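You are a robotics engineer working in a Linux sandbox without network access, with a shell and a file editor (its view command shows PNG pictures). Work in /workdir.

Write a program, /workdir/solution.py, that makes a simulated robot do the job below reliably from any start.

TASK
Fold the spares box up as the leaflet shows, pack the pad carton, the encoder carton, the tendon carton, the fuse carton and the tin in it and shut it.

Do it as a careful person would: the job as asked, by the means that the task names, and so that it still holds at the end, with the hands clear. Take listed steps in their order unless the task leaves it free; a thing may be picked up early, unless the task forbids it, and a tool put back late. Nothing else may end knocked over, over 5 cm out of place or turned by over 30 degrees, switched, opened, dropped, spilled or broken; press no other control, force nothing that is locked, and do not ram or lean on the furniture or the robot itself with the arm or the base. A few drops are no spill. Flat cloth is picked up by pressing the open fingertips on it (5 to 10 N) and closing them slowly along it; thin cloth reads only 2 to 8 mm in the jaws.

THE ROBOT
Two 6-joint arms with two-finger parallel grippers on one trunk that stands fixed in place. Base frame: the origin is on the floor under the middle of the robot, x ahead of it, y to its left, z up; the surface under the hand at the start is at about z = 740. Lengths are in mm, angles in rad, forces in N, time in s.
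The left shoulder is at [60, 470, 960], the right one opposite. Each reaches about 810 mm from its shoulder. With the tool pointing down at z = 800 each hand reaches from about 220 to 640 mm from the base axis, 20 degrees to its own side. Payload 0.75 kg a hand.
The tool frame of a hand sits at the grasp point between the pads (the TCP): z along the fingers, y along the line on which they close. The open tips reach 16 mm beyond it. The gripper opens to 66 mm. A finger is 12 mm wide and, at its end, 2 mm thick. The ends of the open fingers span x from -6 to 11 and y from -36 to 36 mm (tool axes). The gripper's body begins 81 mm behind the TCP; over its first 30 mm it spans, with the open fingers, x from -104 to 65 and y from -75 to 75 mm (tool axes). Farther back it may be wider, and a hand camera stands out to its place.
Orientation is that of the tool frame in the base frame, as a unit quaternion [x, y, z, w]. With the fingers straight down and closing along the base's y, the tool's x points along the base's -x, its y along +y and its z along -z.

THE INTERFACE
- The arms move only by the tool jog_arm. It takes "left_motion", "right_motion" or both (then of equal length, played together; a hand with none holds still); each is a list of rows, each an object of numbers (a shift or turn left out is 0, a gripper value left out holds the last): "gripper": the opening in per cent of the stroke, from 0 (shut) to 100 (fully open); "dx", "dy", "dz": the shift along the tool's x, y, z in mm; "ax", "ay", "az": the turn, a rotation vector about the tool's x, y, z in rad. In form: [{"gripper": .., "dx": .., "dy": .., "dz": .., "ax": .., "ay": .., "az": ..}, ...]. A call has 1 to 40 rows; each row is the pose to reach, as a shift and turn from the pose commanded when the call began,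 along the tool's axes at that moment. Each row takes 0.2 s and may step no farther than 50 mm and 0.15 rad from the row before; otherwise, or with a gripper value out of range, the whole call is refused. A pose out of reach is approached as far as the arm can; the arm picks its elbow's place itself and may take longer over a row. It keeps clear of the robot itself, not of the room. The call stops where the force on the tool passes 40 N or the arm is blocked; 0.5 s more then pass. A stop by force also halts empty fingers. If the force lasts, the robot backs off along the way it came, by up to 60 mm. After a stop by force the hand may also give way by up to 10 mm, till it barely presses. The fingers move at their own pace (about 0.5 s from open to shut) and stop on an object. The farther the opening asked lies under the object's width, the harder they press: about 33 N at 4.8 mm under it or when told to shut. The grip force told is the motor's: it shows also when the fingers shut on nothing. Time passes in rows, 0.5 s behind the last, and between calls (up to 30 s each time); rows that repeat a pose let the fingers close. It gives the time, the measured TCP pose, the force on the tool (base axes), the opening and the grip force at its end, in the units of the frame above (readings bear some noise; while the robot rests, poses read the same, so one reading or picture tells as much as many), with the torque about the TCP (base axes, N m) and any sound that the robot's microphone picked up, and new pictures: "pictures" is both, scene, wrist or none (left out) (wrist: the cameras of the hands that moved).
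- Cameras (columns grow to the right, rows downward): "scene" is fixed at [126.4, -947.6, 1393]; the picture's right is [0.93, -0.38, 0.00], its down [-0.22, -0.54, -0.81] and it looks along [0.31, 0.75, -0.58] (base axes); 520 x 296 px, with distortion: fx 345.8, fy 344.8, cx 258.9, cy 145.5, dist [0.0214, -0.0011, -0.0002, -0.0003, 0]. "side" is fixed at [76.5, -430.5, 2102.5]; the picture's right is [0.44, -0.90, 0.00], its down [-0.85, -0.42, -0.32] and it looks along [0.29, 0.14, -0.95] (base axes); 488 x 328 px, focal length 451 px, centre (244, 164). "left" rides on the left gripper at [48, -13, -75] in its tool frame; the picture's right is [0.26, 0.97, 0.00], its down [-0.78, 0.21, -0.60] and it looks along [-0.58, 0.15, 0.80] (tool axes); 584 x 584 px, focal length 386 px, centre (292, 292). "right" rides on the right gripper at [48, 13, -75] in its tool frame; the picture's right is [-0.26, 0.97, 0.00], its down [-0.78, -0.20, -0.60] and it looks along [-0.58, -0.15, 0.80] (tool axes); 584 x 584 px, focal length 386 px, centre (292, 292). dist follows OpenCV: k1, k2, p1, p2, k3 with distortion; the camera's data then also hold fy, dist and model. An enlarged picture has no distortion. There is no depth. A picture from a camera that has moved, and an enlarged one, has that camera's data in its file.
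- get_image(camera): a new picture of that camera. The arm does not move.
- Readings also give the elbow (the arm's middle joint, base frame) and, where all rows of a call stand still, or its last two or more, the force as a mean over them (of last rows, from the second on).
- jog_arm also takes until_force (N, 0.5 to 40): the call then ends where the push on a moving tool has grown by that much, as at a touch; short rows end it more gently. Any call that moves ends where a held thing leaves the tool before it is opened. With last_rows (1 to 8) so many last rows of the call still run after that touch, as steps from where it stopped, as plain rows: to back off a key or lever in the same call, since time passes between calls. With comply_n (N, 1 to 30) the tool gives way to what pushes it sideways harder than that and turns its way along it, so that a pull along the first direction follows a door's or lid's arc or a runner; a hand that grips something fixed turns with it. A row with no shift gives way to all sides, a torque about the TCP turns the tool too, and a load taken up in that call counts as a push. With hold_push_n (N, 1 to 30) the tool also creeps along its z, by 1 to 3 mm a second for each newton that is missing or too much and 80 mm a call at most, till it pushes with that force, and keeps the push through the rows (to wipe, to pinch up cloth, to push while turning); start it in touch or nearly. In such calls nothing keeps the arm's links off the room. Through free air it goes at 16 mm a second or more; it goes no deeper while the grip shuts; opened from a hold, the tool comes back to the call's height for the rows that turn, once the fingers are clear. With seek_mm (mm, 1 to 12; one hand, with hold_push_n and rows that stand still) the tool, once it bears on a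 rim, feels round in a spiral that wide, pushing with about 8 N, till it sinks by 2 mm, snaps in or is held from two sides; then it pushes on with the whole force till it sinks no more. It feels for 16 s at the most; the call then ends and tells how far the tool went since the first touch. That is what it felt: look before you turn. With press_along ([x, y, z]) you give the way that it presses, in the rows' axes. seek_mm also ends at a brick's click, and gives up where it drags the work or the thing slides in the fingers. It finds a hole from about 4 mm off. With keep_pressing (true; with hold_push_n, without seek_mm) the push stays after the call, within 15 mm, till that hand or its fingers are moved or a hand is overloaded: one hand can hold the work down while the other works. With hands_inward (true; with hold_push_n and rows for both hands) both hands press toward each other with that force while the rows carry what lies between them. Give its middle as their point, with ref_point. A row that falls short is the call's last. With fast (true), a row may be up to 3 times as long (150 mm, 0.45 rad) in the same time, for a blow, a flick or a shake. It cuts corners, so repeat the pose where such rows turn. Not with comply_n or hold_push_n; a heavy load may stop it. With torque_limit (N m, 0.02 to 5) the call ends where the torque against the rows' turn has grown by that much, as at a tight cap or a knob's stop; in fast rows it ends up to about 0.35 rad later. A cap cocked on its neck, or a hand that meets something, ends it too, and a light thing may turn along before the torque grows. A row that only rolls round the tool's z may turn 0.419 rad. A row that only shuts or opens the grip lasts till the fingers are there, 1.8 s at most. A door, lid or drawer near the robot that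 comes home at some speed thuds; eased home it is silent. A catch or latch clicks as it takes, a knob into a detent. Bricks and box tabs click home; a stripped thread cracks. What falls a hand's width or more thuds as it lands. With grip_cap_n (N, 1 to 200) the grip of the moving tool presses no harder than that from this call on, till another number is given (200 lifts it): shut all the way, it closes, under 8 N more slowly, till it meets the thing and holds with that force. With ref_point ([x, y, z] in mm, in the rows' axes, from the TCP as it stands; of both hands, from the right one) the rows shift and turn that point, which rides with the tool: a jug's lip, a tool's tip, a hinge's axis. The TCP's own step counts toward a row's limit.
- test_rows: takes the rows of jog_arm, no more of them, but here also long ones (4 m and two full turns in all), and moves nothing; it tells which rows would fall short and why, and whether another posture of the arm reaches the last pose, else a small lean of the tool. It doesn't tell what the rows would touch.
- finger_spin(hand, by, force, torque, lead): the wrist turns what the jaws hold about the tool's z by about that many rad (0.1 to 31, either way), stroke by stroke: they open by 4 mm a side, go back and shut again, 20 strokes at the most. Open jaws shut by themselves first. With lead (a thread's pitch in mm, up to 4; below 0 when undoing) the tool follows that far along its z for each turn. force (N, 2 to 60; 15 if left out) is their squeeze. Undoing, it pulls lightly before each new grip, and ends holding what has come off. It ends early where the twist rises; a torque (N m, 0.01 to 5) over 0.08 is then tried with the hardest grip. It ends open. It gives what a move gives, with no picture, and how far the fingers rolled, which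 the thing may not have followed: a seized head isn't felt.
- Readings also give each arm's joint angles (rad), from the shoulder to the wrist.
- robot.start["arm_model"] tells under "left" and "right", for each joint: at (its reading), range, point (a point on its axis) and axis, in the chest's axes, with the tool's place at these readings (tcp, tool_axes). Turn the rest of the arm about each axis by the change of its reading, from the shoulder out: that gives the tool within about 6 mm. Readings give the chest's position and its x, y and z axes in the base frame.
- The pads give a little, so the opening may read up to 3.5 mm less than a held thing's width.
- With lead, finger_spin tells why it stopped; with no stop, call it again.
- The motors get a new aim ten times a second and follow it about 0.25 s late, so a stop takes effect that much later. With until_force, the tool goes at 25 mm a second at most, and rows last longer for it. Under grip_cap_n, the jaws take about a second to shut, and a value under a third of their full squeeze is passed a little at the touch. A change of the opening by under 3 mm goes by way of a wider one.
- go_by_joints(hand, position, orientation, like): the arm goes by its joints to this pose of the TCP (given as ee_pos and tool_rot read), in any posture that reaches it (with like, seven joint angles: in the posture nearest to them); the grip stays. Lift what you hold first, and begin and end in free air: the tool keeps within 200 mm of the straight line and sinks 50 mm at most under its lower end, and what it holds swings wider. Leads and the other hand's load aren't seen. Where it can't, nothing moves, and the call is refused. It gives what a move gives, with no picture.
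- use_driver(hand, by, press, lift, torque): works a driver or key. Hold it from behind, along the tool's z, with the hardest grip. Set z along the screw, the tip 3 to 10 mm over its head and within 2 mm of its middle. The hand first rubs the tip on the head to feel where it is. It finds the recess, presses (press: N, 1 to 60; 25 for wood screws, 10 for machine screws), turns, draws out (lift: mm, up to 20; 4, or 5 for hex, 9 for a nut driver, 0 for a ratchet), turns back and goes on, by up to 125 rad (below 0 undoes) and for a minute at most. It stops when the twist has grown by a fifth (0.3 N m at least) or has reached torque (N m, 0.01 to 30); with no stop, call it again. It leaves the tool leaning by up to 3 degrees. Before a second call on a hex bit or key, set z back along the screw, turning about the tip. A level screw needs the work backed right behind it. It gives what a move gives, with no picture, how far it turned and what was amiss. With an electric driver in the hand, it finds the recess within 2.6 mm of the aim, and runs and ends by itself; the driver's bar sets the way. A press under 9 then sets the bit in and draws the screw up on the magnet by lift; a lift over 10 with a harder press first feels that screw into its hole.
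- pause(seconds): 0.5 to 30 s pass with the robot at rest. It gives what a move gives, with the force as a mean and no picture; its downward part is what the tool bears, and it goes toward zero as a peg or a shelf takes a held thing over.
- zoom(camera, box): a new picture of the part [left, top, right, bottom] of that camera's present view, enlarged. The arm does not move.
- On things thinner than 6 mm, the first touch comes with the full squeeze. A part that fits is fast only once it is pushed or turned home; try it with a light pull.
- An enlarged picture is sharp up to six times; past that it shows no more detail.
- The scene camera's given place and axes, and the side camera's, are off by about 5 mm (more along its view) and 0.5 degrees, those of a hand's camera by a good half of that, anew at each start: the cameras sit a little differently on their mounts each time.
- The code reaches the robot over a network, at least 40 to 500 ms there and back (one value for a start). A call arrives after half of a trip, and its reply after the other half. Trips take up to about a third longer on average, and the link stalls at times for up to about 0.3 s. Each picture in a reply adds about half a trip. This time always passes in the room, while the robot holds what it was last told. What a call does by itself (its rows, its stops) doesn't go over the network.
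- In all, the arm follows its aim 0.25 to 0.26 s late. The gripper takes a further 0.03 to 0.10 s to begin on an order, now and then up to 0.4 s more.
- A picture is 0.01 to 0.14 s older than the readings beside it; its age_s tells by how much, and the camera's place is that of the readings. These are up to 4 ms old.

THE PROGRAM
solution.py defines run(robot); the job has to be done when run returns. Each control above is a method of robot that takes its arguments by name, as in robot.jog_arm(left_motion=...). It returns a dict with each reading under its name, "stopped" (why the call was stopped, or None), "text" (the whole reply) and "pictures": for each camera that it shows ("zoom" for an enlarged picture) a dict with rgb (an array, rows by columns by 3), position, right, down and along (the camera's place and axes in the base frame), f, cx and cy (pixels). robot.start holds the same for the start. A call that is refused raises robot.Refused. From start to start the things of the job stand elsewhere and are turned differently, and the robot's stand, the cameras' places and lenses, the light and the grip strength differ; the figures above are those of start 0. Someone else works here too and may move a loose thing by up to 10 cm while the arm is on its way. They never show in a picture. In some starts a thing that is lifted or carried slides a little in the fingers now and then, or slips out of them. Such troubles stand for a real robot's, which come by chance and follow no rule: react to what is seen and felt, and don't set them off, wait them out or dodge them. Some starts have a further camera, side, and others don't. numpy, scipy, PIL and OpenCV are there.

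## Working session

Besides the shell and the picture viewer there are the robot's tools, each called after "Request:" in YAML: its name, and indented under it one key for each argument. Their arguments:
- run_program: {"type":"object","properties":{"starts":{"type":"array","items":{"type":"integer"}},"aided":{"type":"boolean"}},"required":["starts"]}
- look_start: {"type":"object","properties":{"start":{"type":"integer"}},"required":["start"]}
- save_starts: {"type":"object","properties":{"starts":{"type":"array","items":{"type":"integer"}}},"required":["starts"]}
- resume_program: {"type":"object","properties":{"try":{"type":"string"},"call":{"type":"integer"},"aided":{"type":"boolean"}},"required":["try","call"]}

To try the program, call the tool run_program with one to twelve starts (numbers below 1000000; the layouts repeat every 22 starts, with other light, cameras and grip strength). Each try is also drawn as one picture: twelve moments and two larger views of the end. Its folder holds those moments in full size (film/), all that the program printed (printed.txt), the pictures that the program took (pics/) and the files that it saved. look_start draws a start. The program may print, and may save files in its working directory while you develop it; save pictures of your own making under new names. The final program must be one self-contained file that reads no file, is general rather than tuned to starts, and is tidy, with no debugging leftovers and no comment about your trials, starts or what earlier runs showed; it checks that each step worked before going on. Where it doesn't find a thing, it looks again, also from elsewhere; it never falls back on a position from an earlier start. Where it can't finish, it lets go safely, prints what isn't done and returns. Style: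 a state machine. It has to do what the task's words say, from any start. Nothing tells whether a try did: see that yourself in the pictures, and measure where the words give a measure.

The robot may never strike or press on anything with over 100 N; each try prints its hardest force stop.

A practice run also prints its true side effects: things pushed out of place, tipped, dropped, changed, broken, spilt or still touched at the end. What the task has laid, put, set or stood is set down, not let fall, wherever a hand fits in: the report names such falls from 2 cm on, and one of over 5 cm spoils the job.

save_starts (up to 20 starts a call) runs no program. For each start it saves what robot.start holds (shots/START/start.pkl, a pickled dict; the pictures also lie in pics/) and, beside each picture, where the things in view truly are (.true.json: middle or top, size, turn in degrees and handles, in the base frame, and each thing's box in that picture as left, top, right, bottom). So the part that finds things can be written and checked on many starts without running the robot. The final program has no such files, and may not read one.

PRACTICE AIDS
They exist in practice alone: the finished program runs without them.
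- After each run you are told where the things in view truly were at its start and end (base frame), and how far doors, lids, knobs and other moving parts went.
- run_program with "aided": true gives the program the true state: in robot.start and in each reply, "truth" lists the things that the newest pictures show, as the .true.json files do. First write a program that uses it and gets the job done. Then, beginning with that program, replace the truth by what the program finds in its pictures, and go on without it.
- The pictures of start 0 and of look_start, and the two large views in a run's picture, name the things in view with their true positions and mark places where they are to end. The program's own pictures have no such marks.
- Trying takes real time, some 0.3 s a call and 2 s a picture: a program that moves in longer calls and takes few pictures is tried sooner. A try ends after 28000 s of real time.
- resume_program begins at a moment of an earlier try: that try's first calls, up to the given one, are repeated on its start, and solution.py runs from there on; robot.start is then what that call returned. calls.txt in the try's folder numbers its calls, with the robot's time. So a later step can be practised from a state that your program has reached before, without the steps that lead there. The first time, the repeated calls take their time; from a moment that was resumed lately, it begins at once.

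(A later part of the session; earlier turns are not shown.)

```bash
cd /workdir && ls && wc -l src/*.py ex/*.py
```

```text
b
build.py
ex
old
out
pics
runs
shots
solution.py
src
start0
tools
   86 src/a_geom.py
  223 src/b_arm.py
   69 src/c_box.py
  247 src/d_vision.py
   92 src/e_rig.py
   85 src/z_dev.py
   16 ex/cal.py
   61 ex/lib1.py
   11 ex/p1.py
   18 ex/p2.py
   13 ex/p3.py
   12 ex/p4.py
   19 ex/p5.py
    7 ex/p6.py
   12 ex/p7.py
  971 total
```

```bash
cd /workdir && cat src/a_geom.py src/b_arm.py src/c_box.py
```

```text
"""Folds the spares box as its leaflet shows, packs the four cartons and the tin, and shuts it.

Lengths are in mm. A pose is a 4 x 4 matrix; a hand's pose is that of the point midway between
its fingertips. The box frame lies on the table under the middle of the box's floor, with y
toward the front wall and z up.
"""
import cv2
import numpy as np
from scipy.ndimage import map_coordinates
from scipy.spatial.transform import Rotation

X, Y, Z = np.eye(3)
TABLE = 740.0


# ---------------------------------------------------------------- geometry

def vec(*values):
    return np.array(values, float)


def unit(v):
    return v / np.linalg.norm(v, axis=-1, keepdims=True)


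def sind(degrees):
    return np.sin(np.radians(degrees))


def cosd(degrees):
    return np.cos(np.radians(degrees))


def wrap(angle):
    return (angle + np.pi) % (2 * np.pi) - np.pi


def rot(rotvec):
    return cv2.Rodrigues(np.asarray(rotvec, float))[0]


def rotvec(matrix):
    return Rotation.from_matrix(matrix).as_rotvec()


def pose(position=(0, 0, 0), axes=np.eye(3)):
    out = np.eye(4)
    out[:3, :3], out[:3, 3] = axes, position
    return out


def turn(axis, angle, point=(0, 0, 0)):
    """The rigid motion that turns by `angle` (rad) about `axis` through `point`."""
    axes = rot(axis * angle)
    return pose(point - axes @ point, axes)


def hand_pose(position, along, across):
    """A pose with the fingers pointing `along` and closing, as nearly as may be, `across`."""
    z = unit(along)
    y = unit(across - z * (across @ z))
    return pose(position, np.column_stack([np.cross(y, z), y, z]))


def carry(frame, points):
    return np.asarray(points, float) @ frame[:3, :3].T + frame[:3, 3]


def shifted(frame, shift):
    return pose(shift) @ frame


def blend(a, b, share):
    spin = rotvec(a[:3, :3].T @ b[:3, :3])
    return pose(a[:3, 3] + share * (b[:3, 3] - a[:3, 3]), a[:3, :3] @ rot(share * spin))


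def apart(a, b):
    """The distance (mm) and the angle (rad) between two poses."""
    return np.linalg.norm(a[:3, 3] - b[:3, 3]), np.linalg.norm(rotvec(a[:3, :3].T @ b[:3, :3]))


class Trouble(Exception):
    """A step did not go as it should."""


# ---------------------------------------------------------------- the arms

TIP = pose((3.6, 0, 16))                                   # the fingertips' middle, seen from the TCP
STROKE = 66.0                                              # the fingers' widest opening
JOINTS = [0, 1, 3, 4, 5, 6]                                # the readings that are real joints
PLAY = vec(3.0, 15.0, 9.5, 3.0, 4.5, 2.5) * 1e-3           # half of each joint's dead band, rad
SAG = vec(0, 2.3, 1.7, 0, 0, 0) * 1e-3                     # rad per N m of the arm's weight
JOINT_STEP = vec(0.10, 0.08, 0.11, 0.13, 0.13, 0.25)       # rad per row in free travel
FORWARD = np.column_stack([-Z, Y, X])                      # the tool's axes with a straight wrist


class Arm:
    """One arm's kinematics, and what it was last told.

    Joint vectors are true angles: the motors' readings plus `zero`, which is found from pictures.
    """

    def __init__(self, start, name):
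        model = start["arm_model"][name]
        points = np.array(model["point"]) + start["chest position"]
        self.name = name
        self.sign = model["axis"][0][2]
        self.limits = np.array(model["range"])[JOINTS]
        self.shoulder = points[1]
        upper = points[3] - points[1]
        self.upper = np.linalg.norm(upper)
        self.fore = np.linalg.norm(points[5] - points[3])
        self.hand = np.linalg.norm(np.add(model["tcp"], start["chest position"]) - points[5])
        heading = rot(Z * self.sign * model["at"][0]) @ X
        self.crank = np.arctan2(upper @ heading, upper[2]) - model["at"][1]
        self.zero = np.zeros(6)
        self.bias = np.zeros(6)         # lag that sag and dead band leave unexplained
        self.drive = np.zeros(6)        # the side of its dead band on which each joint is driven
        self.told = None                # the TCP pose that the robot takes as commanded
        self.opening = STROKE
        self.read(start)
        self.goal = self.joints

    def read(self, reply):
        self.tcp = pose(reply[self.name + "_ee_pos"],
                        Rotation.from_quat(reply[self.name + "_tool_rot"]).as_matrix())
        self.motors = np.array(reply[self.name + "_joint angles"])[JOINTS]
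        self.width = reply[self.name + "_grip_width"]
        for _ in range(2):              # the pose is read more finely than the angles
            tip, axes, points = self.chain(self.motors)
            wanted = self.tcp @ TIP
            jacobian = np.vstack([np.cross(axes, tip[:3, 3] - points).T / 0.1, axes.T / 0.001])
            miss = np.r_[(wanted - tip)[:3, 3] / 0.1, rotvec(wanted[:3, :3] @ tip[:3, :3].T) / 0.001]
            self.motors += np.linalg.solve(jacobian.T @ jacobian + np.eye(6) / 0.001 ** 2, jacobian.T @ miss)

    @property
    def joints(self):
        return self.motors + self.zero

    @property
    def pose(self):
        return self.fk(self.joints)

    @property
    def aimed(self):
        return self.fk(self.goal)

    def chain(self, q):
        """The hand's pose, and each joint's axis and a point on it."""
        base = rot(Z * self.sign * q[0])
        elbow = self.shoulder + base @ rot(Y * (q[1] + self.crank)) @ Z * self.upper
        fore = base @ rot(Y * (q[1] + q[2] - np.pi / 2))
        wrist = elbow + fore[:, 0] * self.fore
        bent = fore @ rot(X * self.sign * q[3]) @ rot(Y * q[4])
        tip = pose(wrist + bent[:, 0] * self.hand, bent @ rot(X * self.sign * q[5]) @ FORWARD) @ TIP
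        axes = np.array([Z * self.sign, base[:, 1], base[:, 1], fore[:, 0] * self.sign,
                         bent[:, 1], bent[:, 0] * self.sign])
        return tip, axes, np.array([self.shoulder, self.shoulder, elbow, wrist, wrist, wrist])

    def fk(self, q):
        return self.chain(q)[0]

    def ik(self, tip, margin=0.03):
        """The joints for a hand pose, elbow up and wrist bent down; None where it is out of reach."""
        reach = carry(tip, -TIP[:3, 3] - Z * self.hand) - self.shoulder
        span = np.linalg.norm(reach)
        if not 150 < span < self.upper + self.fore - 4:
            return None
        heading = np.arctan2(reach[1], reach[0])
        lift = np.arccos((self.upper ** 2 + span ** 2 - self.fore ** 2) / (2 * self.upper * span))
        bend = np.arccos((span ** 2 - self.upper ** 2 - self.fore ** 2) / (2 * self.upper * self.fore))
        q1 = np.arccos(reach[2] / span) - lift - self.crank
        q2 = bend + self.crank
        m = (rot(Z * heading) @ rot(Y * (q1 + q2 - np.pi / 2))).T @ tip[:3, :3] @ FORWARD.T
        q = vec(self.sign * heading, q1, q2, self.sign * np.arctan2(m[1, 0], -m[2, 0]),
                np.arccos(np.clip(m[0, 0], -1, 1)), self.sign * np.arctan2(m[0, 1], m[0, 2]))
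        motors = q - self.zero
        inside = (motors > self.limits[:, 0] + margin).all() and (motors < self.limits[:, 1] - margin).all()
        return q if inside and q[4] > 0.2 else None

    def solve(self, tip):
        q = self.ik(tip, margin=0.0)
        if q is None:
            raise Trouble(f"the {self.name} hand can't reach {np.round(tip[:3, 3])}")
        return q

    def sag(self, q):
        """How far the arm's weight turns each joint from its command."""
        tip, axes, points = self.chain(q)
        shoulder, elbow, wrist = points[1:4]
        outer = 0.73 * (0.3 * elbow + 0.7 * wrist) + 0.72 * (0.55 * wrist + 0.45 * tip[:3, 3])
        inner = 0.8 * (0.28 * shoulder + 0.72 * elbow)
        lever = np.cross(axes[1], Z) * 9.81e-3
        return SAG * vec(0, (inner + outer - 2.25 * shoulder) @ lever, (outer - 1.45 * elbow) @ lever, 0, 0, 0)

    def command(self, q):
        """The TCP pose to command so that the joints come to rest at q."""
        return self.fk(q - self.zero - self.sag(q) - self.bias + PLAY * self.drive) @ pose(-TIP[:3, 3])

    def line(self, poses, speed, spin):
        """Joint vectors, one a row, that lead from the last goal straight through the poses."""
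        out, here, q = [], self.aimed, self.goal
        for there in poses:
            length, angle = apart(here, there)
            count = max(1, int(np.ceil(max(length / speed, angle / spin) * 5 - 1e-6)))
            for i in range(1, count + 1):
                following = self.solve(blend(here, there, i / count))
                if np.abs(following - q).max() > 1.0:
                    raise Trouble(f"the {self.name} wrist would have to flip")
                out += self.sweep(q, following)
                q = following
            here = there
        return out

    @staticmethod
    def sweep(start, end):
        """Joint vectors, one a row, that lead evenly from start to end."""
        count = max(1, int(np.ceil(np.abs((end - start) / JOINT_STEP).max())))
        return list(start + np.outer(np.arange(1, count + 1) / count, end - start))


class Hands:
    """Moves the arms, making up for their joints' sag and dead band."""

    def __init__(self, robot):
        self.robot = robot
        self.left, self.right = Arm(robot.start, "left"), Arm(robot.start, "right")
        self.reply = robot.start

    def call(self, control, **arguments):
        self.reply = getattr(self.robot, control)(**arguments)
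        for arm in (self.left, self.right):
            if arm.name + "_ee_pos" in self.reply:
                arm.read(self.reply)
        return self.reply

    def anchor(self, arm):
        """Makes the commanded pose known, by commanding the pose that the arm is in."""
        arm.goal, arm.drive = arm.joints, np.zeros(6)
        arm.told = arm.command(arm.goal)
        try:
            self.call("go_by_joints", hand=arm.name, position=arm.told[:3, 3].tolist(),
                      orientation=Rotation.from_matrix(arm.told[:3, :3]).as_quat().tolist())
        except self.robot.Refused:
            pass

    def play(self, tracks, free=True, **options):
        """Plays {arm: [(joints, opening), ...]} row by row; `free` tells that nothing is touched."""
        length = max(map(len, tracks.values()))
        steps = {}
        for arm, track in tracks.items():
            if arm.told is None:
                self.anchor(arm)
            last = arm.joints if free else arm.goal
            steps[arm] = []
            for q, opening in track + [track[-1]] * (length - len(track)):
                arm.drive = np.clip(arm.drive + (q - last) / 0.002, -1, 1)
                steps[arm].append((arm.command(q), opening))
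                last = q
            arm.goal, arm.opening = track[-1]
        rows = {arm: [] for arm in tracks}
        for i in range(length):
            before = {arm: rows[arm][-1][0] if i else arm.told for arm in tracks}
            parts = int(max(max(np.divide(apart(before[arm], steps[arm][i][0]), (48, 0.145))) for arm in tracks)) + 1
            for arm in tracks:
                target, opening = steps[arm][i]
                rows[arm] += [(blend(before[arm], target, k / parts), opening) for k in range(1, parts + 1)]
        total = len(next(iter(rows.values())))
        for first in range(0, total, 40):
            motion = {}
            for arm in tracks:
                origin = np.linalg.inv(arm.told)
                motion[arm.name + "_motion"] = [self.row(origin @ target, opening)
                                                for target, opening in rows[arm][first:first + 40]]
                arm.told = rows[arm][first:first + 40][-1][0]
            reply = self.call("jog_arm", **motion, **options)
            if reply["stopped"] or "out of reach" in reply["text"]:
                for arm in tracks:
                    arm.told, arm.goal = None, arm.joints
                raise Trouble(reply["stopped"] or next(l for l in reply["text"].split("\n") if "out of reach" in l))

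    @staticmethod
    def row(step, opening):
        values = [*step[:3, 3], *rotvec(step[:3, :3]), np.clip(100 * opening / STROKE, 0, 100)]
        return dict(zip(("dx", "dy", "dz", "ax", "ay", "az", "gripper"), map(float, values)))

    def move(self, arm, poses, opening=None, speed=120.0, spin=0.6, free=True, **options):
        """Leads one hand straight through the poses, at `speed` mm and `spin` rad a second at most."""
        opening = arm.opening if opening is None else opening
        self.play({arm: [(q, opening) for q in arm.line(poses, speed, spin)]}, free, **options)

    def follow(self, arm, steps, **options):
        """Leads one hand, in touch with its work, through (pose, opening) pairs, one a row."""
        self.play({arm: [(arm.solve(there), opening) for there, opening in steps]}, False, **options)

    def settle(self, arm, within=0.8, tries=4):
        """In free air, corrects the hand until it is that near its goal."""
        for _ in range(tries):
            miss = arm.joints - arm.goal
            if apart(arm.pose, arm.aimed)[0] < within and np.abs(miss).max() < 0.012:
                break
            arm.bias += 0.5 * np.clip(miss, -0.012, 0.012) * (np.abs(arm.drive) > 0.9)
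            self.play({arm: [(arm.goal, arm.opening)]})

    def grip(self, arm, opening, **options):
        self.play({arm: [(arm.goal, opening)] * 2}, False, **options)


# ---------------------------------------------------------------- the box's shape

CARD = 2.5                      # thickness


def both_halves(half):
    return half + [(-x, y) for x, y in half[::-1]]


def make_panels():
    """name: (parent, a point of the crease, the way out from it, outline), as the blank lies flat."""
    panels = {
        "floor": (None, (0, 0), Y, both_halves([(81.4, 86.6), (81.4, -86.7)])),
        "front": ("floor", (0, 86.6), Y, both_halves([(83, 137.6), (83, 86.6)])),
        "rim": ("front", (0, 137.6), Y, both_halves([(78.8, 144.4), (78.8, 137.6)])),
        "inner": ("rim", (0, 144.4), Y, both_halves([(27, 193.5), (28.5, 196.6), (61.5, 196.6), (63, 193.5),
                                                     (76, 193.5), (78.8, 144.4)])),
        "back": ("floor", (0, -86.7), -Y, both_halves([(81.5, -86.7), (81.5, -137.5)])),
        "lid": ("back", (0, -137.5), -Y, both_halves([(77.5, -137.5), (77.5, -301.3)])),
        "flap": ("lid", (0, -301.3), -Y, both_halves([(72.3, -301.3), (60.5, -344.3)])),
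    }
    side = [(81.4, 84.1), (132.5, 84.1), (132.5, -84.1), (81.4, -84.1)]
    ear = [(84.8, 142.4), (120.8, 142.4), (130.8, 122.7), (130.8, 83.2), (84.8, 83.2)]
    wing = [(77.5, -144.3), (86, -146.3), (94, -151.5), (103, -161), (111.5, -174.5), (120.2, -191.7),
            (120.2, -278), (77.5, -294.3)]
    for s in (1, -1):
        panels["side", s] = ("floor", (81.4 * s, 0), X * s, [(x * s, y) for x, y in side])
        for e in (1, -1):
            panels["ear", s, e] = (("side", s), (0, 83.2 * e), Y * e, [(x * s, y * e) for x, y in ear])
        panels["wing", s] = ("lid", (76.4 * s, 0), X * s, [(x * s, y) for x, y in wing])
    return {name: (parent, vec(*point, CARD / 2), way, np.array([(x, y, CARD / 2) for x, y in outline]))
            for name, (parent, point, way, outline) in panels.items()}


PANELS = make_panels()
CREASES = list(PANELS)[1:]


def edge_samples(outline, step=4.0):
    """Points along a panel's outline, and the outward direction at each."""
    points, outward = [], []
    for a, b in zip(outline, np.roll(outline, -1, axis=0)):
        length = np.linalg.norm(b - a)
        if length >= 8:
            normal = np.cross(b - a, Z) / length
            normal *= np.sign(normal @ (a - outline.mean(axis=0)))
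            for s in np.linspace(2.5, length - 2.5, max(2, int(length / step))):
                points.append(a + (b - a) * s / length)
                outward.append(normal)
    return np.array(points), np.array(outward)


SAMPLES = {name: edge_samples(panel[3]) for name, panel in PANELS.items()}


def folded(angles, floor=np.eye(4)):
    """Where each panel is carried when the creases are at these angles (degrees; flat if left out)."""
    frames = {"floor": floor}
    for name in CREASES:
        parent, point, way, _ = PANELS[name]
        frames[name] = frames[parent] @ turn(np.cross(way, Z), np.radians(angles.get(name, 0.0)), point)
    return frames


def lineage(name):
    """The creases between a panel and the floor."""
    return [] if name == "floor" else [name] + lineage(PANELS[name][0])
```

```bash
cd /workdir && cat src/d_vision.py src/e_rig.py
```

```text
# ---------------------------------------------------------------- seeing

class View:
    """A picture with its camera. Card is told from the table by its redness, log(red / green)."""

    def __init__(self, picture, arm=None):
        self.picture, self.arm = picture, arm
        self.rgb = picture["rgb"]
        self.log = np.log(cv2.GaussianBlur(self.rgb.astype(np.float32), (0, 0), 0.8) + 4)
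        self.red = self.log[..., 0] - self.log[..., 1]
        self.light = self.log.max(axis=2)
        axes = Rotation.from_matrix(np.column_stack([picture[k] for k in ("right", "down", "along")]))
        self.given = self.frame = pose(picture["position"], axes.as_matrix())
        if arm:
            self.motors = arm.motors.copy()
            self.mount = np.linalg.inv(arm.fk(arm.motors)) @ self.given

    @property
    def eye(self):
        return self.frame[:3, 3]

    def project(self, points):
        p = self.picture
        local = (points - self.eye) @ self.frame[:3, :3]
        xy = local[..., :2] / np.maximum(local[..., 2:], 1.0)
        if "dist" in p:
            square = np.minimum((xy ** 2).sum(axis=-1, keepdims=True), 2.0)
            xy = xy * (1 + p["dist"][0] * square + p["dist"][1] * square ** 2)
        return xy * (p["f"], p.get("fy", p["f"])) + (p["cx"], p["cy"])

    def gradient(self, points, normals):
        """How far each point's image moves along its normal as the point moves in space."""
        at = self.project(points)
        return np.column_stack([((self.project(points + 0.1 * axis) - at) * normals).sum(axis=1) / 0.1
                                for axis in np.eye(3)])

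    @staticmethod
    def sample(image, pixels, outside=np.nan):
        return map_coordinates(image, [pixels[..., 1] - 0.5, pixels[..., 0] - 0.5], order=1, cval=outside)

    def paint(self, polygons):
        """A mask of what the polygons cover."""
        mask = np.zeros(self.red.shape, np.uint8)
        for polygon in polygons:
            depth = (polygon - self.eye) @ self.frame[:3, 2] - 15
            kept = []
            for a, b, da, db in zip(polygon, np.roll(polygon, -1, axis=0), depth, np.roll(depth, -1)):
                kept += [a] * int(da > 0) + [a + (b - a) * da / (da - db + 1e-9)] * int(da * db < 0)
            if len(kept) > 2:
                cv2.fillPoly(mask, [np.rint((self.project(np.array(kept)) - 0.5) * 8).astype(np.int32)], 1, shift=3)
        return mask

    def steps(self, pixels, normals, reach, card):
        """Along each normal, the offset (px) at which card gives way to what lies behind; nan if none."""
        offsets = np.arange(-reach - 4, reach + 4.01, 0.5)
        beside = normals[:, None, None, ::-1] * (-1, 1) * vec(-2, 0, 2)[:, None]
        grid = pixels[:, None, None] + normals[:, None, None] * offsets[:, None, None] + beside
        red = self.sample(self.red, grid).mean(axis=2)
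        light = self.sample(self.light, grid, 0.0).min(axis=2)
        inner, outer = red[:, :-16], red[:, 16:]
        drop = red[:, 5:-11] - red[:, 11:-5]
        offsets = offsets[8:-8]
        fits = ((inner - outer > 0.04) & (inner - outer < 0.3) & (np.abs(inner - card) < 0.06)
                & (np.minimum(light[:, :-16], light[:, 16:]) > np.log(45)))
        score = np.where(fits, np.minimum(drop, 0.1 + 0.1 * drop), 0) * np.exp(-0.25 * (offsets / reach) ** 2)
        rows, best = np.arange(len(pixels)), np.clip(np.nan_to_num(score).argmax(axis=1), 1, len(offsets) - 2)
        before, peak, after = (drop[rows, best + k] for k in (-1, 0, 1))
        fine = np.clip(0.25 * (before - after) / np.minimum(before - 2 * peak + after, -1e-6), -0.5, 0.5)
        return np.where(score[rows, best] > 0.022, offsets[best] + fine, np.nan)


def plan_view(view, image, step, height=TABLE):
    """The image as seen from above on a level plane, and the base-frame point of each cell."""
    x, y = np.meshgrid(np.arange(100, 800, step), np.arange(-750, 500, step), indexing="ij")
    points = np.dstack([x, y, np.full(x.shape, height)])
    ahead = (points - view.eye) @ view.frame[:3, 2] > 20
    return np.where(ahead, view.sample(image, view.project(points)), np.nan), points


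def table_redness(view):
    """The table's redness: the lower one of the two common values on the table's plane."""
    red, points = plan_view(view, view.red, 8.0)
    light, _ = plan_view(view, view.light, 8.0)
    blue, _ = plan_view(view, view.log[..., 1] - view.log[..., 2], 8.0)
    usable = (points[..., 0] > 250) & (points[..., 0] < 620) & (points[..., 1] < 200) & (light > np.log(70))
    if usable.sum() < 50:
        return np.nan
    usable &= blue > np.percentile(blue[usable], 70) - 0.15
    return np.percentile(red[usable], 20)


def find_blank(views):
    """Searches the whole table for the flat blank: (x, y, yaw) and how well it matches, up to 1."""
    step, evidence = 4.0, 0
    for view in views:
        red, points = plan_view(view, view.red - table_redness(view), step)
        lit = plan_view(view, view.light, step)[0] > np.log(60)
        evidence = evidence + lit * (1.0 * ((red > 0.055) & (red < 0.16)) - 1.0 * (red < 0.04))
    half = 95
    padded = cv2.copyMakeBorder(np.clip(evidence, -1, 1).astype(np.float32), *[half] * 4, cv2.BORDER_CONSTANT)
    best = (-1, None)
    for yaw in np.radians(np.arange(-180, 180, 3)):
        shape = np.zeros((2 * half + 1,) * 2, np.uint8)
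        for panel in PANELS.values():
            cv2.fillPoly(shape, [np.rint(carry(turn(Z, yaw), panel[3])[:, 1::-1] / step + half).astype(np.int32)], 1)
        template = 2.0 * shape - cv2.dilate(shape, np.ones((15, 15), np.uint8))
        _, score, _, (j, i) = cv2.minMaxLoc(cv2.matchTemplate(padded, template.astype(np.float32), cv2.TM_CCORR))
        best = max(best, (score / np.abs(template).sum(), (*points[i, j, :2], yaw)), key=lambda b: b[0])
    return vec(*best[1]), best[0]


SHAKE = vec(0.25, 0.25, 0.25, 0.001, 0.001, 0.001)        # by how much a single picture's camera may be off


class World:
    """A Kalman filter on the box's place and creases, the joints' zeros and the cameras' mounts."""

    PLACE = slice(0, 3)
    ANGLES = slice(3, 16)
    ZERO = {"left": slice(16, 22), "right": slice(22, 28)}
    MOUNT = {"left": slice(28, 34), "right": slice(34, 40), "scene": slice(40, 46)}
    SHAKE = slice(46, 52)       # the error of a camera's place in one single picture

    def __init__(self):
        self.x = np.zeros(52)
        self.cov = np.diag(np.r_[[20, 20, 0.1], [1e-4] * 13, [0.015, 0.005, 0.008, 0.05, 0.05, 0.07] * 2,
                                 [4, 4, 4, 0.005, 0.005, 0.005] * 2, [6, 6, 6, 0.008, 0.008, 0.008], [1] * 6] ** 2)

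    @property
    def box(self):
        return pose((self.x[0], self.x[1], TABLE), rot(Z * self.x[2]))

    @property
    def angles(self):
        return dict(zip(CREASES, np.degrees(self.x[self.ANGLES])))

    def reset(self, index, values, spread):
        """Forgets what is known of some entries, and puts a guess in its place."""
        self.x[index] = values
        self.cov[index, :] = self.cov[:, index] = 0
        index = np.atleast_1d(np.arange(len(self.x))[index])
        self.cov[index, index] = np.square(spread)

    def expect(self, crease, degrees, spread):
        self.reset(3 + CREASES.index(crease), np.radians(degrees), np.radians(spread))

    def loosen(self, distance):
        """Allows for the box having slid about that far."""
        self.reset(self.PLACE, self.x[self.PLACE], (distance, distance, distance / 150))

    def aim(self, view):
        """Sets the view's camera where the filter has it."""
        mount = self.x[self.MOUNT[view.arm.name if view.arm else "scene"]] + self.x[self.SHAKE]
        nominal = view.arm.fk(view.motors + self.x[self.ZERO[view.arm.name]]) @ view.mount if view.arm else view.given
        view.frame = nominal @ pose(mount[:3], rot(mount[3:]))

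    def jacobian(self, view, points, normals, panels):
        """How each point's image moves along its normal with each entry of the filter."""
        grad = view.gradient(points, normals)
        out = np.zeros((len(points), len(self.x)))

        def about(axis, point):
            return np.cross(points - point, grad) @ axis

        out[:, :2], out[:, 2] = grad[:, :2], about(Z, self.box[:3, 3])
        frames = folded(self.angles, self.box)
        for i, crease in enumerate(CREASES):
            carried = np.isin(panels, [k for k, name in enumerate(PANELS) if crease in lineage(name)])
            _, point, way, _ = PANELS[crease]
            out[:, 3 + i] = carried * about(frames[crease][:3, :3] @ np.cross(way, Z), carry(frames[crease], point))
        axes = view.frame[:3, :3]
        camera = -np.hstack([grad @ axes, np.cross(points - view.eye, grad) @ axes])
        out[:, self.MOUNT[view.arm.name if view.arm else "scene"]] = out[:, self.SHAKE] = camera
        if view.arm:
            _, axes, pivots = view.arm.chain(view.motors + self.x[self.ZERO[view.arm.name]])
            out[:, self.ZERO[view.arm.name]] = -np.column_stack([about(a, p) for a, p in zip(axes, pivots)])
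        return out

    def outline(self, view):
        """Points of the box's silhouette: on the flat blank, their panels, their pixels and normals."""
        frames = folded(self.angles, self.box)
        mask = view.paint([carry(frames[name], panel[3] + Z * face * CARD / 2)
                           for name, panel in PANELS.items() for face in (-1, 1)])
        found = []
        for k, name in enumerate(PANELS):
            flat, outward = SAMPLES[name]
            axes, points = frames[name][:3, :3], carry(frames[name], flat)
            pixels = view.project(points)
            along = view.project(points + np.cross(outward, Z) @ axes.T) - pixels
            normals = unit(along[:, ::-1] * (-1, 1) + 1e-9)
            normals *= np.sign(((view.project(points + outward @ axes.T) - pixels) * normals).sum(axis=1))[:, None]
            face = np.sign(((view.project(points + axes[:, 2]) - pixels) * normals).sum(axis=1))
            flat = flat + np.outer(face, Z) * CARD / 2
            pixels = view.project(carry(frames[name], flat))
            free = np.all([view.sample(mask, pixels + normals * gap, 1) == 0 for gap in (2.5, 4, 6)], axis=0)
            free &= (points - view.eye) @ view.frame[:3, 2] > 25
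            found.append((flat[free], np.full(free.sum(), k), pixels[free], normals[free]))
        return *(np.concatenate(part) for part in zip(*found)), mask

    def placed(self, flat, panels):
        frames = np.array(list(folded(self.angles, self.box).values()))[panels]
        return np.einsum("nij,nj->ni", frames[:, :3, :3], flat) + frames[:, :3, 3]

    def observe(self, views):
        """Fits the filter to the silhouettes in the views; gives the share of lit edge points that match."""
        self.reset(self.SHAKE, 0, SHAKE)
        prior, information = self.x.copy(), np.linalg.inv(self.cov)
        reaches = []
        for view in views:
            self.aim(view)
            flat, panels, _, normals, _ = self.outline(view)
            jacobian = self.jacobian(view, self.placed(flat, panels), normals, panels)
            spread = np.sqrt(((jacobian @ self.cov) * jacobian).sum(axis=1))
            reaches.append(min(2.5 * np.percentile(np.r_[spread, 1], 80), 50))
        for shrink in (1, 1, 0.7, 0.5, 0.35, 0.2, 0.1, 0.05, 0):
            matches, lit = [], 0
            for view, reach in zip(views, reaches):
                self.aim(view)
                reach = np.ceil(max(reach * shrink, 3))
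                flat, panels, pixels, normals, mask = self.outline(view)
                card = view.red[(mask > 0) & (view.light > np.log(60))]
                if len(flat) and len(card):
                    offsets = view.steps(pixels, normals, reach, np.percentile(card, 60))
                    good = np.isfinite(offsets)
                    lit += np.all([view.sample(view.light, pixels + normals * k, 0.0) > np.log(60)
                                   for k in (-5, 5)], axis=0).sum()
                    matches.append((view, reach, flat[good], panels[good], normals[good],
                                    (pixels + normals * offsets[:, None])[good]))
            for narrowing in (3, 5, 8):
                total, pull, matched = information.copy(), information @ (self.x - prior), 0
                for view, reach, flat, panels, normals, seen in matches:
                    self.aim(view)
                    points = self.placed(flat, panels)
                    miss = ((view.project(points) - seen) * normals).sum(axis=1)
                    jacobian = self.jacobian(view, points, normals, panels)
                    scale = max(0.6, reach / narrowing)
                    weight = 0.4 / (scale ** 2 + miss ** 2)
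                    total += jacobian.T @ (jacobian * weight[:, None])
                    pull += jacobian.T @ (weight * miss)
                    matched += (np.abs(miss) < 1.5).sum()
                self.x -= np.linalg.solve(total, pull)
        self.cov = np.linalg.inv(total)
        for view in views:
            self.aim(view)
        return matched, lit


# ---------------------------------------------------------------- hands and eyes together

HULL = np.array([(0, 35, 0), (0, -35, 0), (0, 75, -97), (0, -75, -97), (-108, 25, -97), (-108, -25, -97),
                 (65, 35, -80), (65, -35, -80), (65, 0, -130), (-108, 0, -140)], float)   # the hand's corners


class Rig(Hands):
    """The hands, with their cameras and what these have told of the box."""

    def __init__(self, robot):
        super().__init__(robot)
        self.world = World()

    def other(self, arm):
        return self.left if arm is self.right else self.right

    def view(self, arm=None):
        """A new picture from a hand's camera, or from the scene's."""
        camera = arm.name if arm else "scene"
        view = View(self.call("get_image", camera=camera)["pictures"][camera], arm)
        self.world.aim(view)
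        return view

    def observe(self, views):
        result = self.world.observe(views)
        for arm in (self.left, self.right):
            zero = self.world.x[World.ZERO[arm.name]].copy()
            arm.goal, arm.zero = arm.goal + zero - arm.zero, zero
        return result

    def travel(self, goals, opening=None, **options):
        """Sweeps arms by their joints to {arm: joints}."""
        self.play({arm: [(step, arm.opening if opening is None else opening) for step in arm.sweep(arm.goal, q)]
                   for arm, q in goals.items()}, **options)

    def rest(self, arm):
        """The joints at which an arm waits, high up on its own side."""
        side = np.sign(arm.shoulder[1])
        return arm.ik(hand_pose((330, 400 * side, 960), -Z, Y))

    def aloft(self, arm, q):
        """Whether the hand is well clear of the table's things, the leaflet and the other arm there."""
        x, y, z = (carry(arm.fk(q), HULL) - Z * TABLE).T
        return bool(np.all((z > 60) & (z > -y - 380) & (x < 560 + z / 4) & (x > 170) & (x + z > 340)
                           & (y * np.sign(arm.shoulder[1]) > -230)))

    def calibrate(self, arm, count):
        """Looks at the flat blank from those places that tell most about the arm's zeros."""
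        world, rng, choices = self.world, np.random.default_rng(0), []
        model = View(self.robot.start["pictures"][arm.name], Arm(self.robot.start, arm.name))
        model.arm = arm
        edges = carry(world.box, np.concatenate([samples[0] for samples in SAMPLES.values()]))
        for _ in range(4000):
            along = unit(vec(*rng.uniform(-1, 1, 2), -1))
            axes = hand_pose((0, 0, 0), along, rot(Z * rng.uniform(-np.pi, np.pi)) @ Y)
            camera = axes @ model.mount
            sight = camera[:3, :3] @ unit(vec(0, -0.25, 1))
            q = arm.ik(shifted(axes, rng.choice(edges) - sight * rng.uniform(170, 300) - camera[:3, 3]), 0.2)
            if q is None or sight[2] > -0.55 or abs(q[3]) > 1.2 or abs(q[5]) > 2.3 or not self.aloft(arm, q):
                continue
            model.motors = q - arm.zero
            world.aim(model)
            flat, panels, pixels, normals, _ = world.outline(model)
            seen = pixels[:, 1] < model.picture["cy"]
            jacobian = world.jacobian(model, world.placed(flat, panels), normals, panels)[seen]
            choices.append((q, jacobian.T @ np.linalg.solve(
                4 * np.eye(seen.sum()) + (jacobian[:, World.SHAKE] * SHAKE ** 2) @ jacobian[:, World.SHAKE].T,
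                jacobian)))
            if len(choices) == 70:
                break
        kept = slice(0, World.SHAKE.start)
        known, chosen = np.linalg.inv(world.cov[kept, kept]), []
        while choices and len(chosen) < count:
            q, gain = choices.pop(np.argmax([np.linalg.slogdet(known + gain[kept, kept])[1] for _, gain in choices]))
            known += gain[kept, kept]
            chosen.append(q)
        while chosen:
            q = chosen.pop(np.argmin([np.abs((q - arm.goal) / JOINT_STEP).max() for q in chosen]))
            self.fly(arm, q)
            self.observe([self.view(arm)])

    def fly(self, arm, q, opening=None):
        """Sweeps to the joints q, lifting the hand on the way where it would come too low."""
        for lift in (0, 40, 80, 120):
            path = arm.sweep(arm.goal, q)
            path = [step - np.sin(np.pi * (i + 1) / len(path)) * vec(0, lift / 400, 0, 0, 0, 0)
                    for i, step in enumerate(path)]
            if all(self.aloft(arm, step) for step in path[1:-1]):
                break
        self.play({arm: [(step, arm.opening if opening is None else opening) for step in path]})
```

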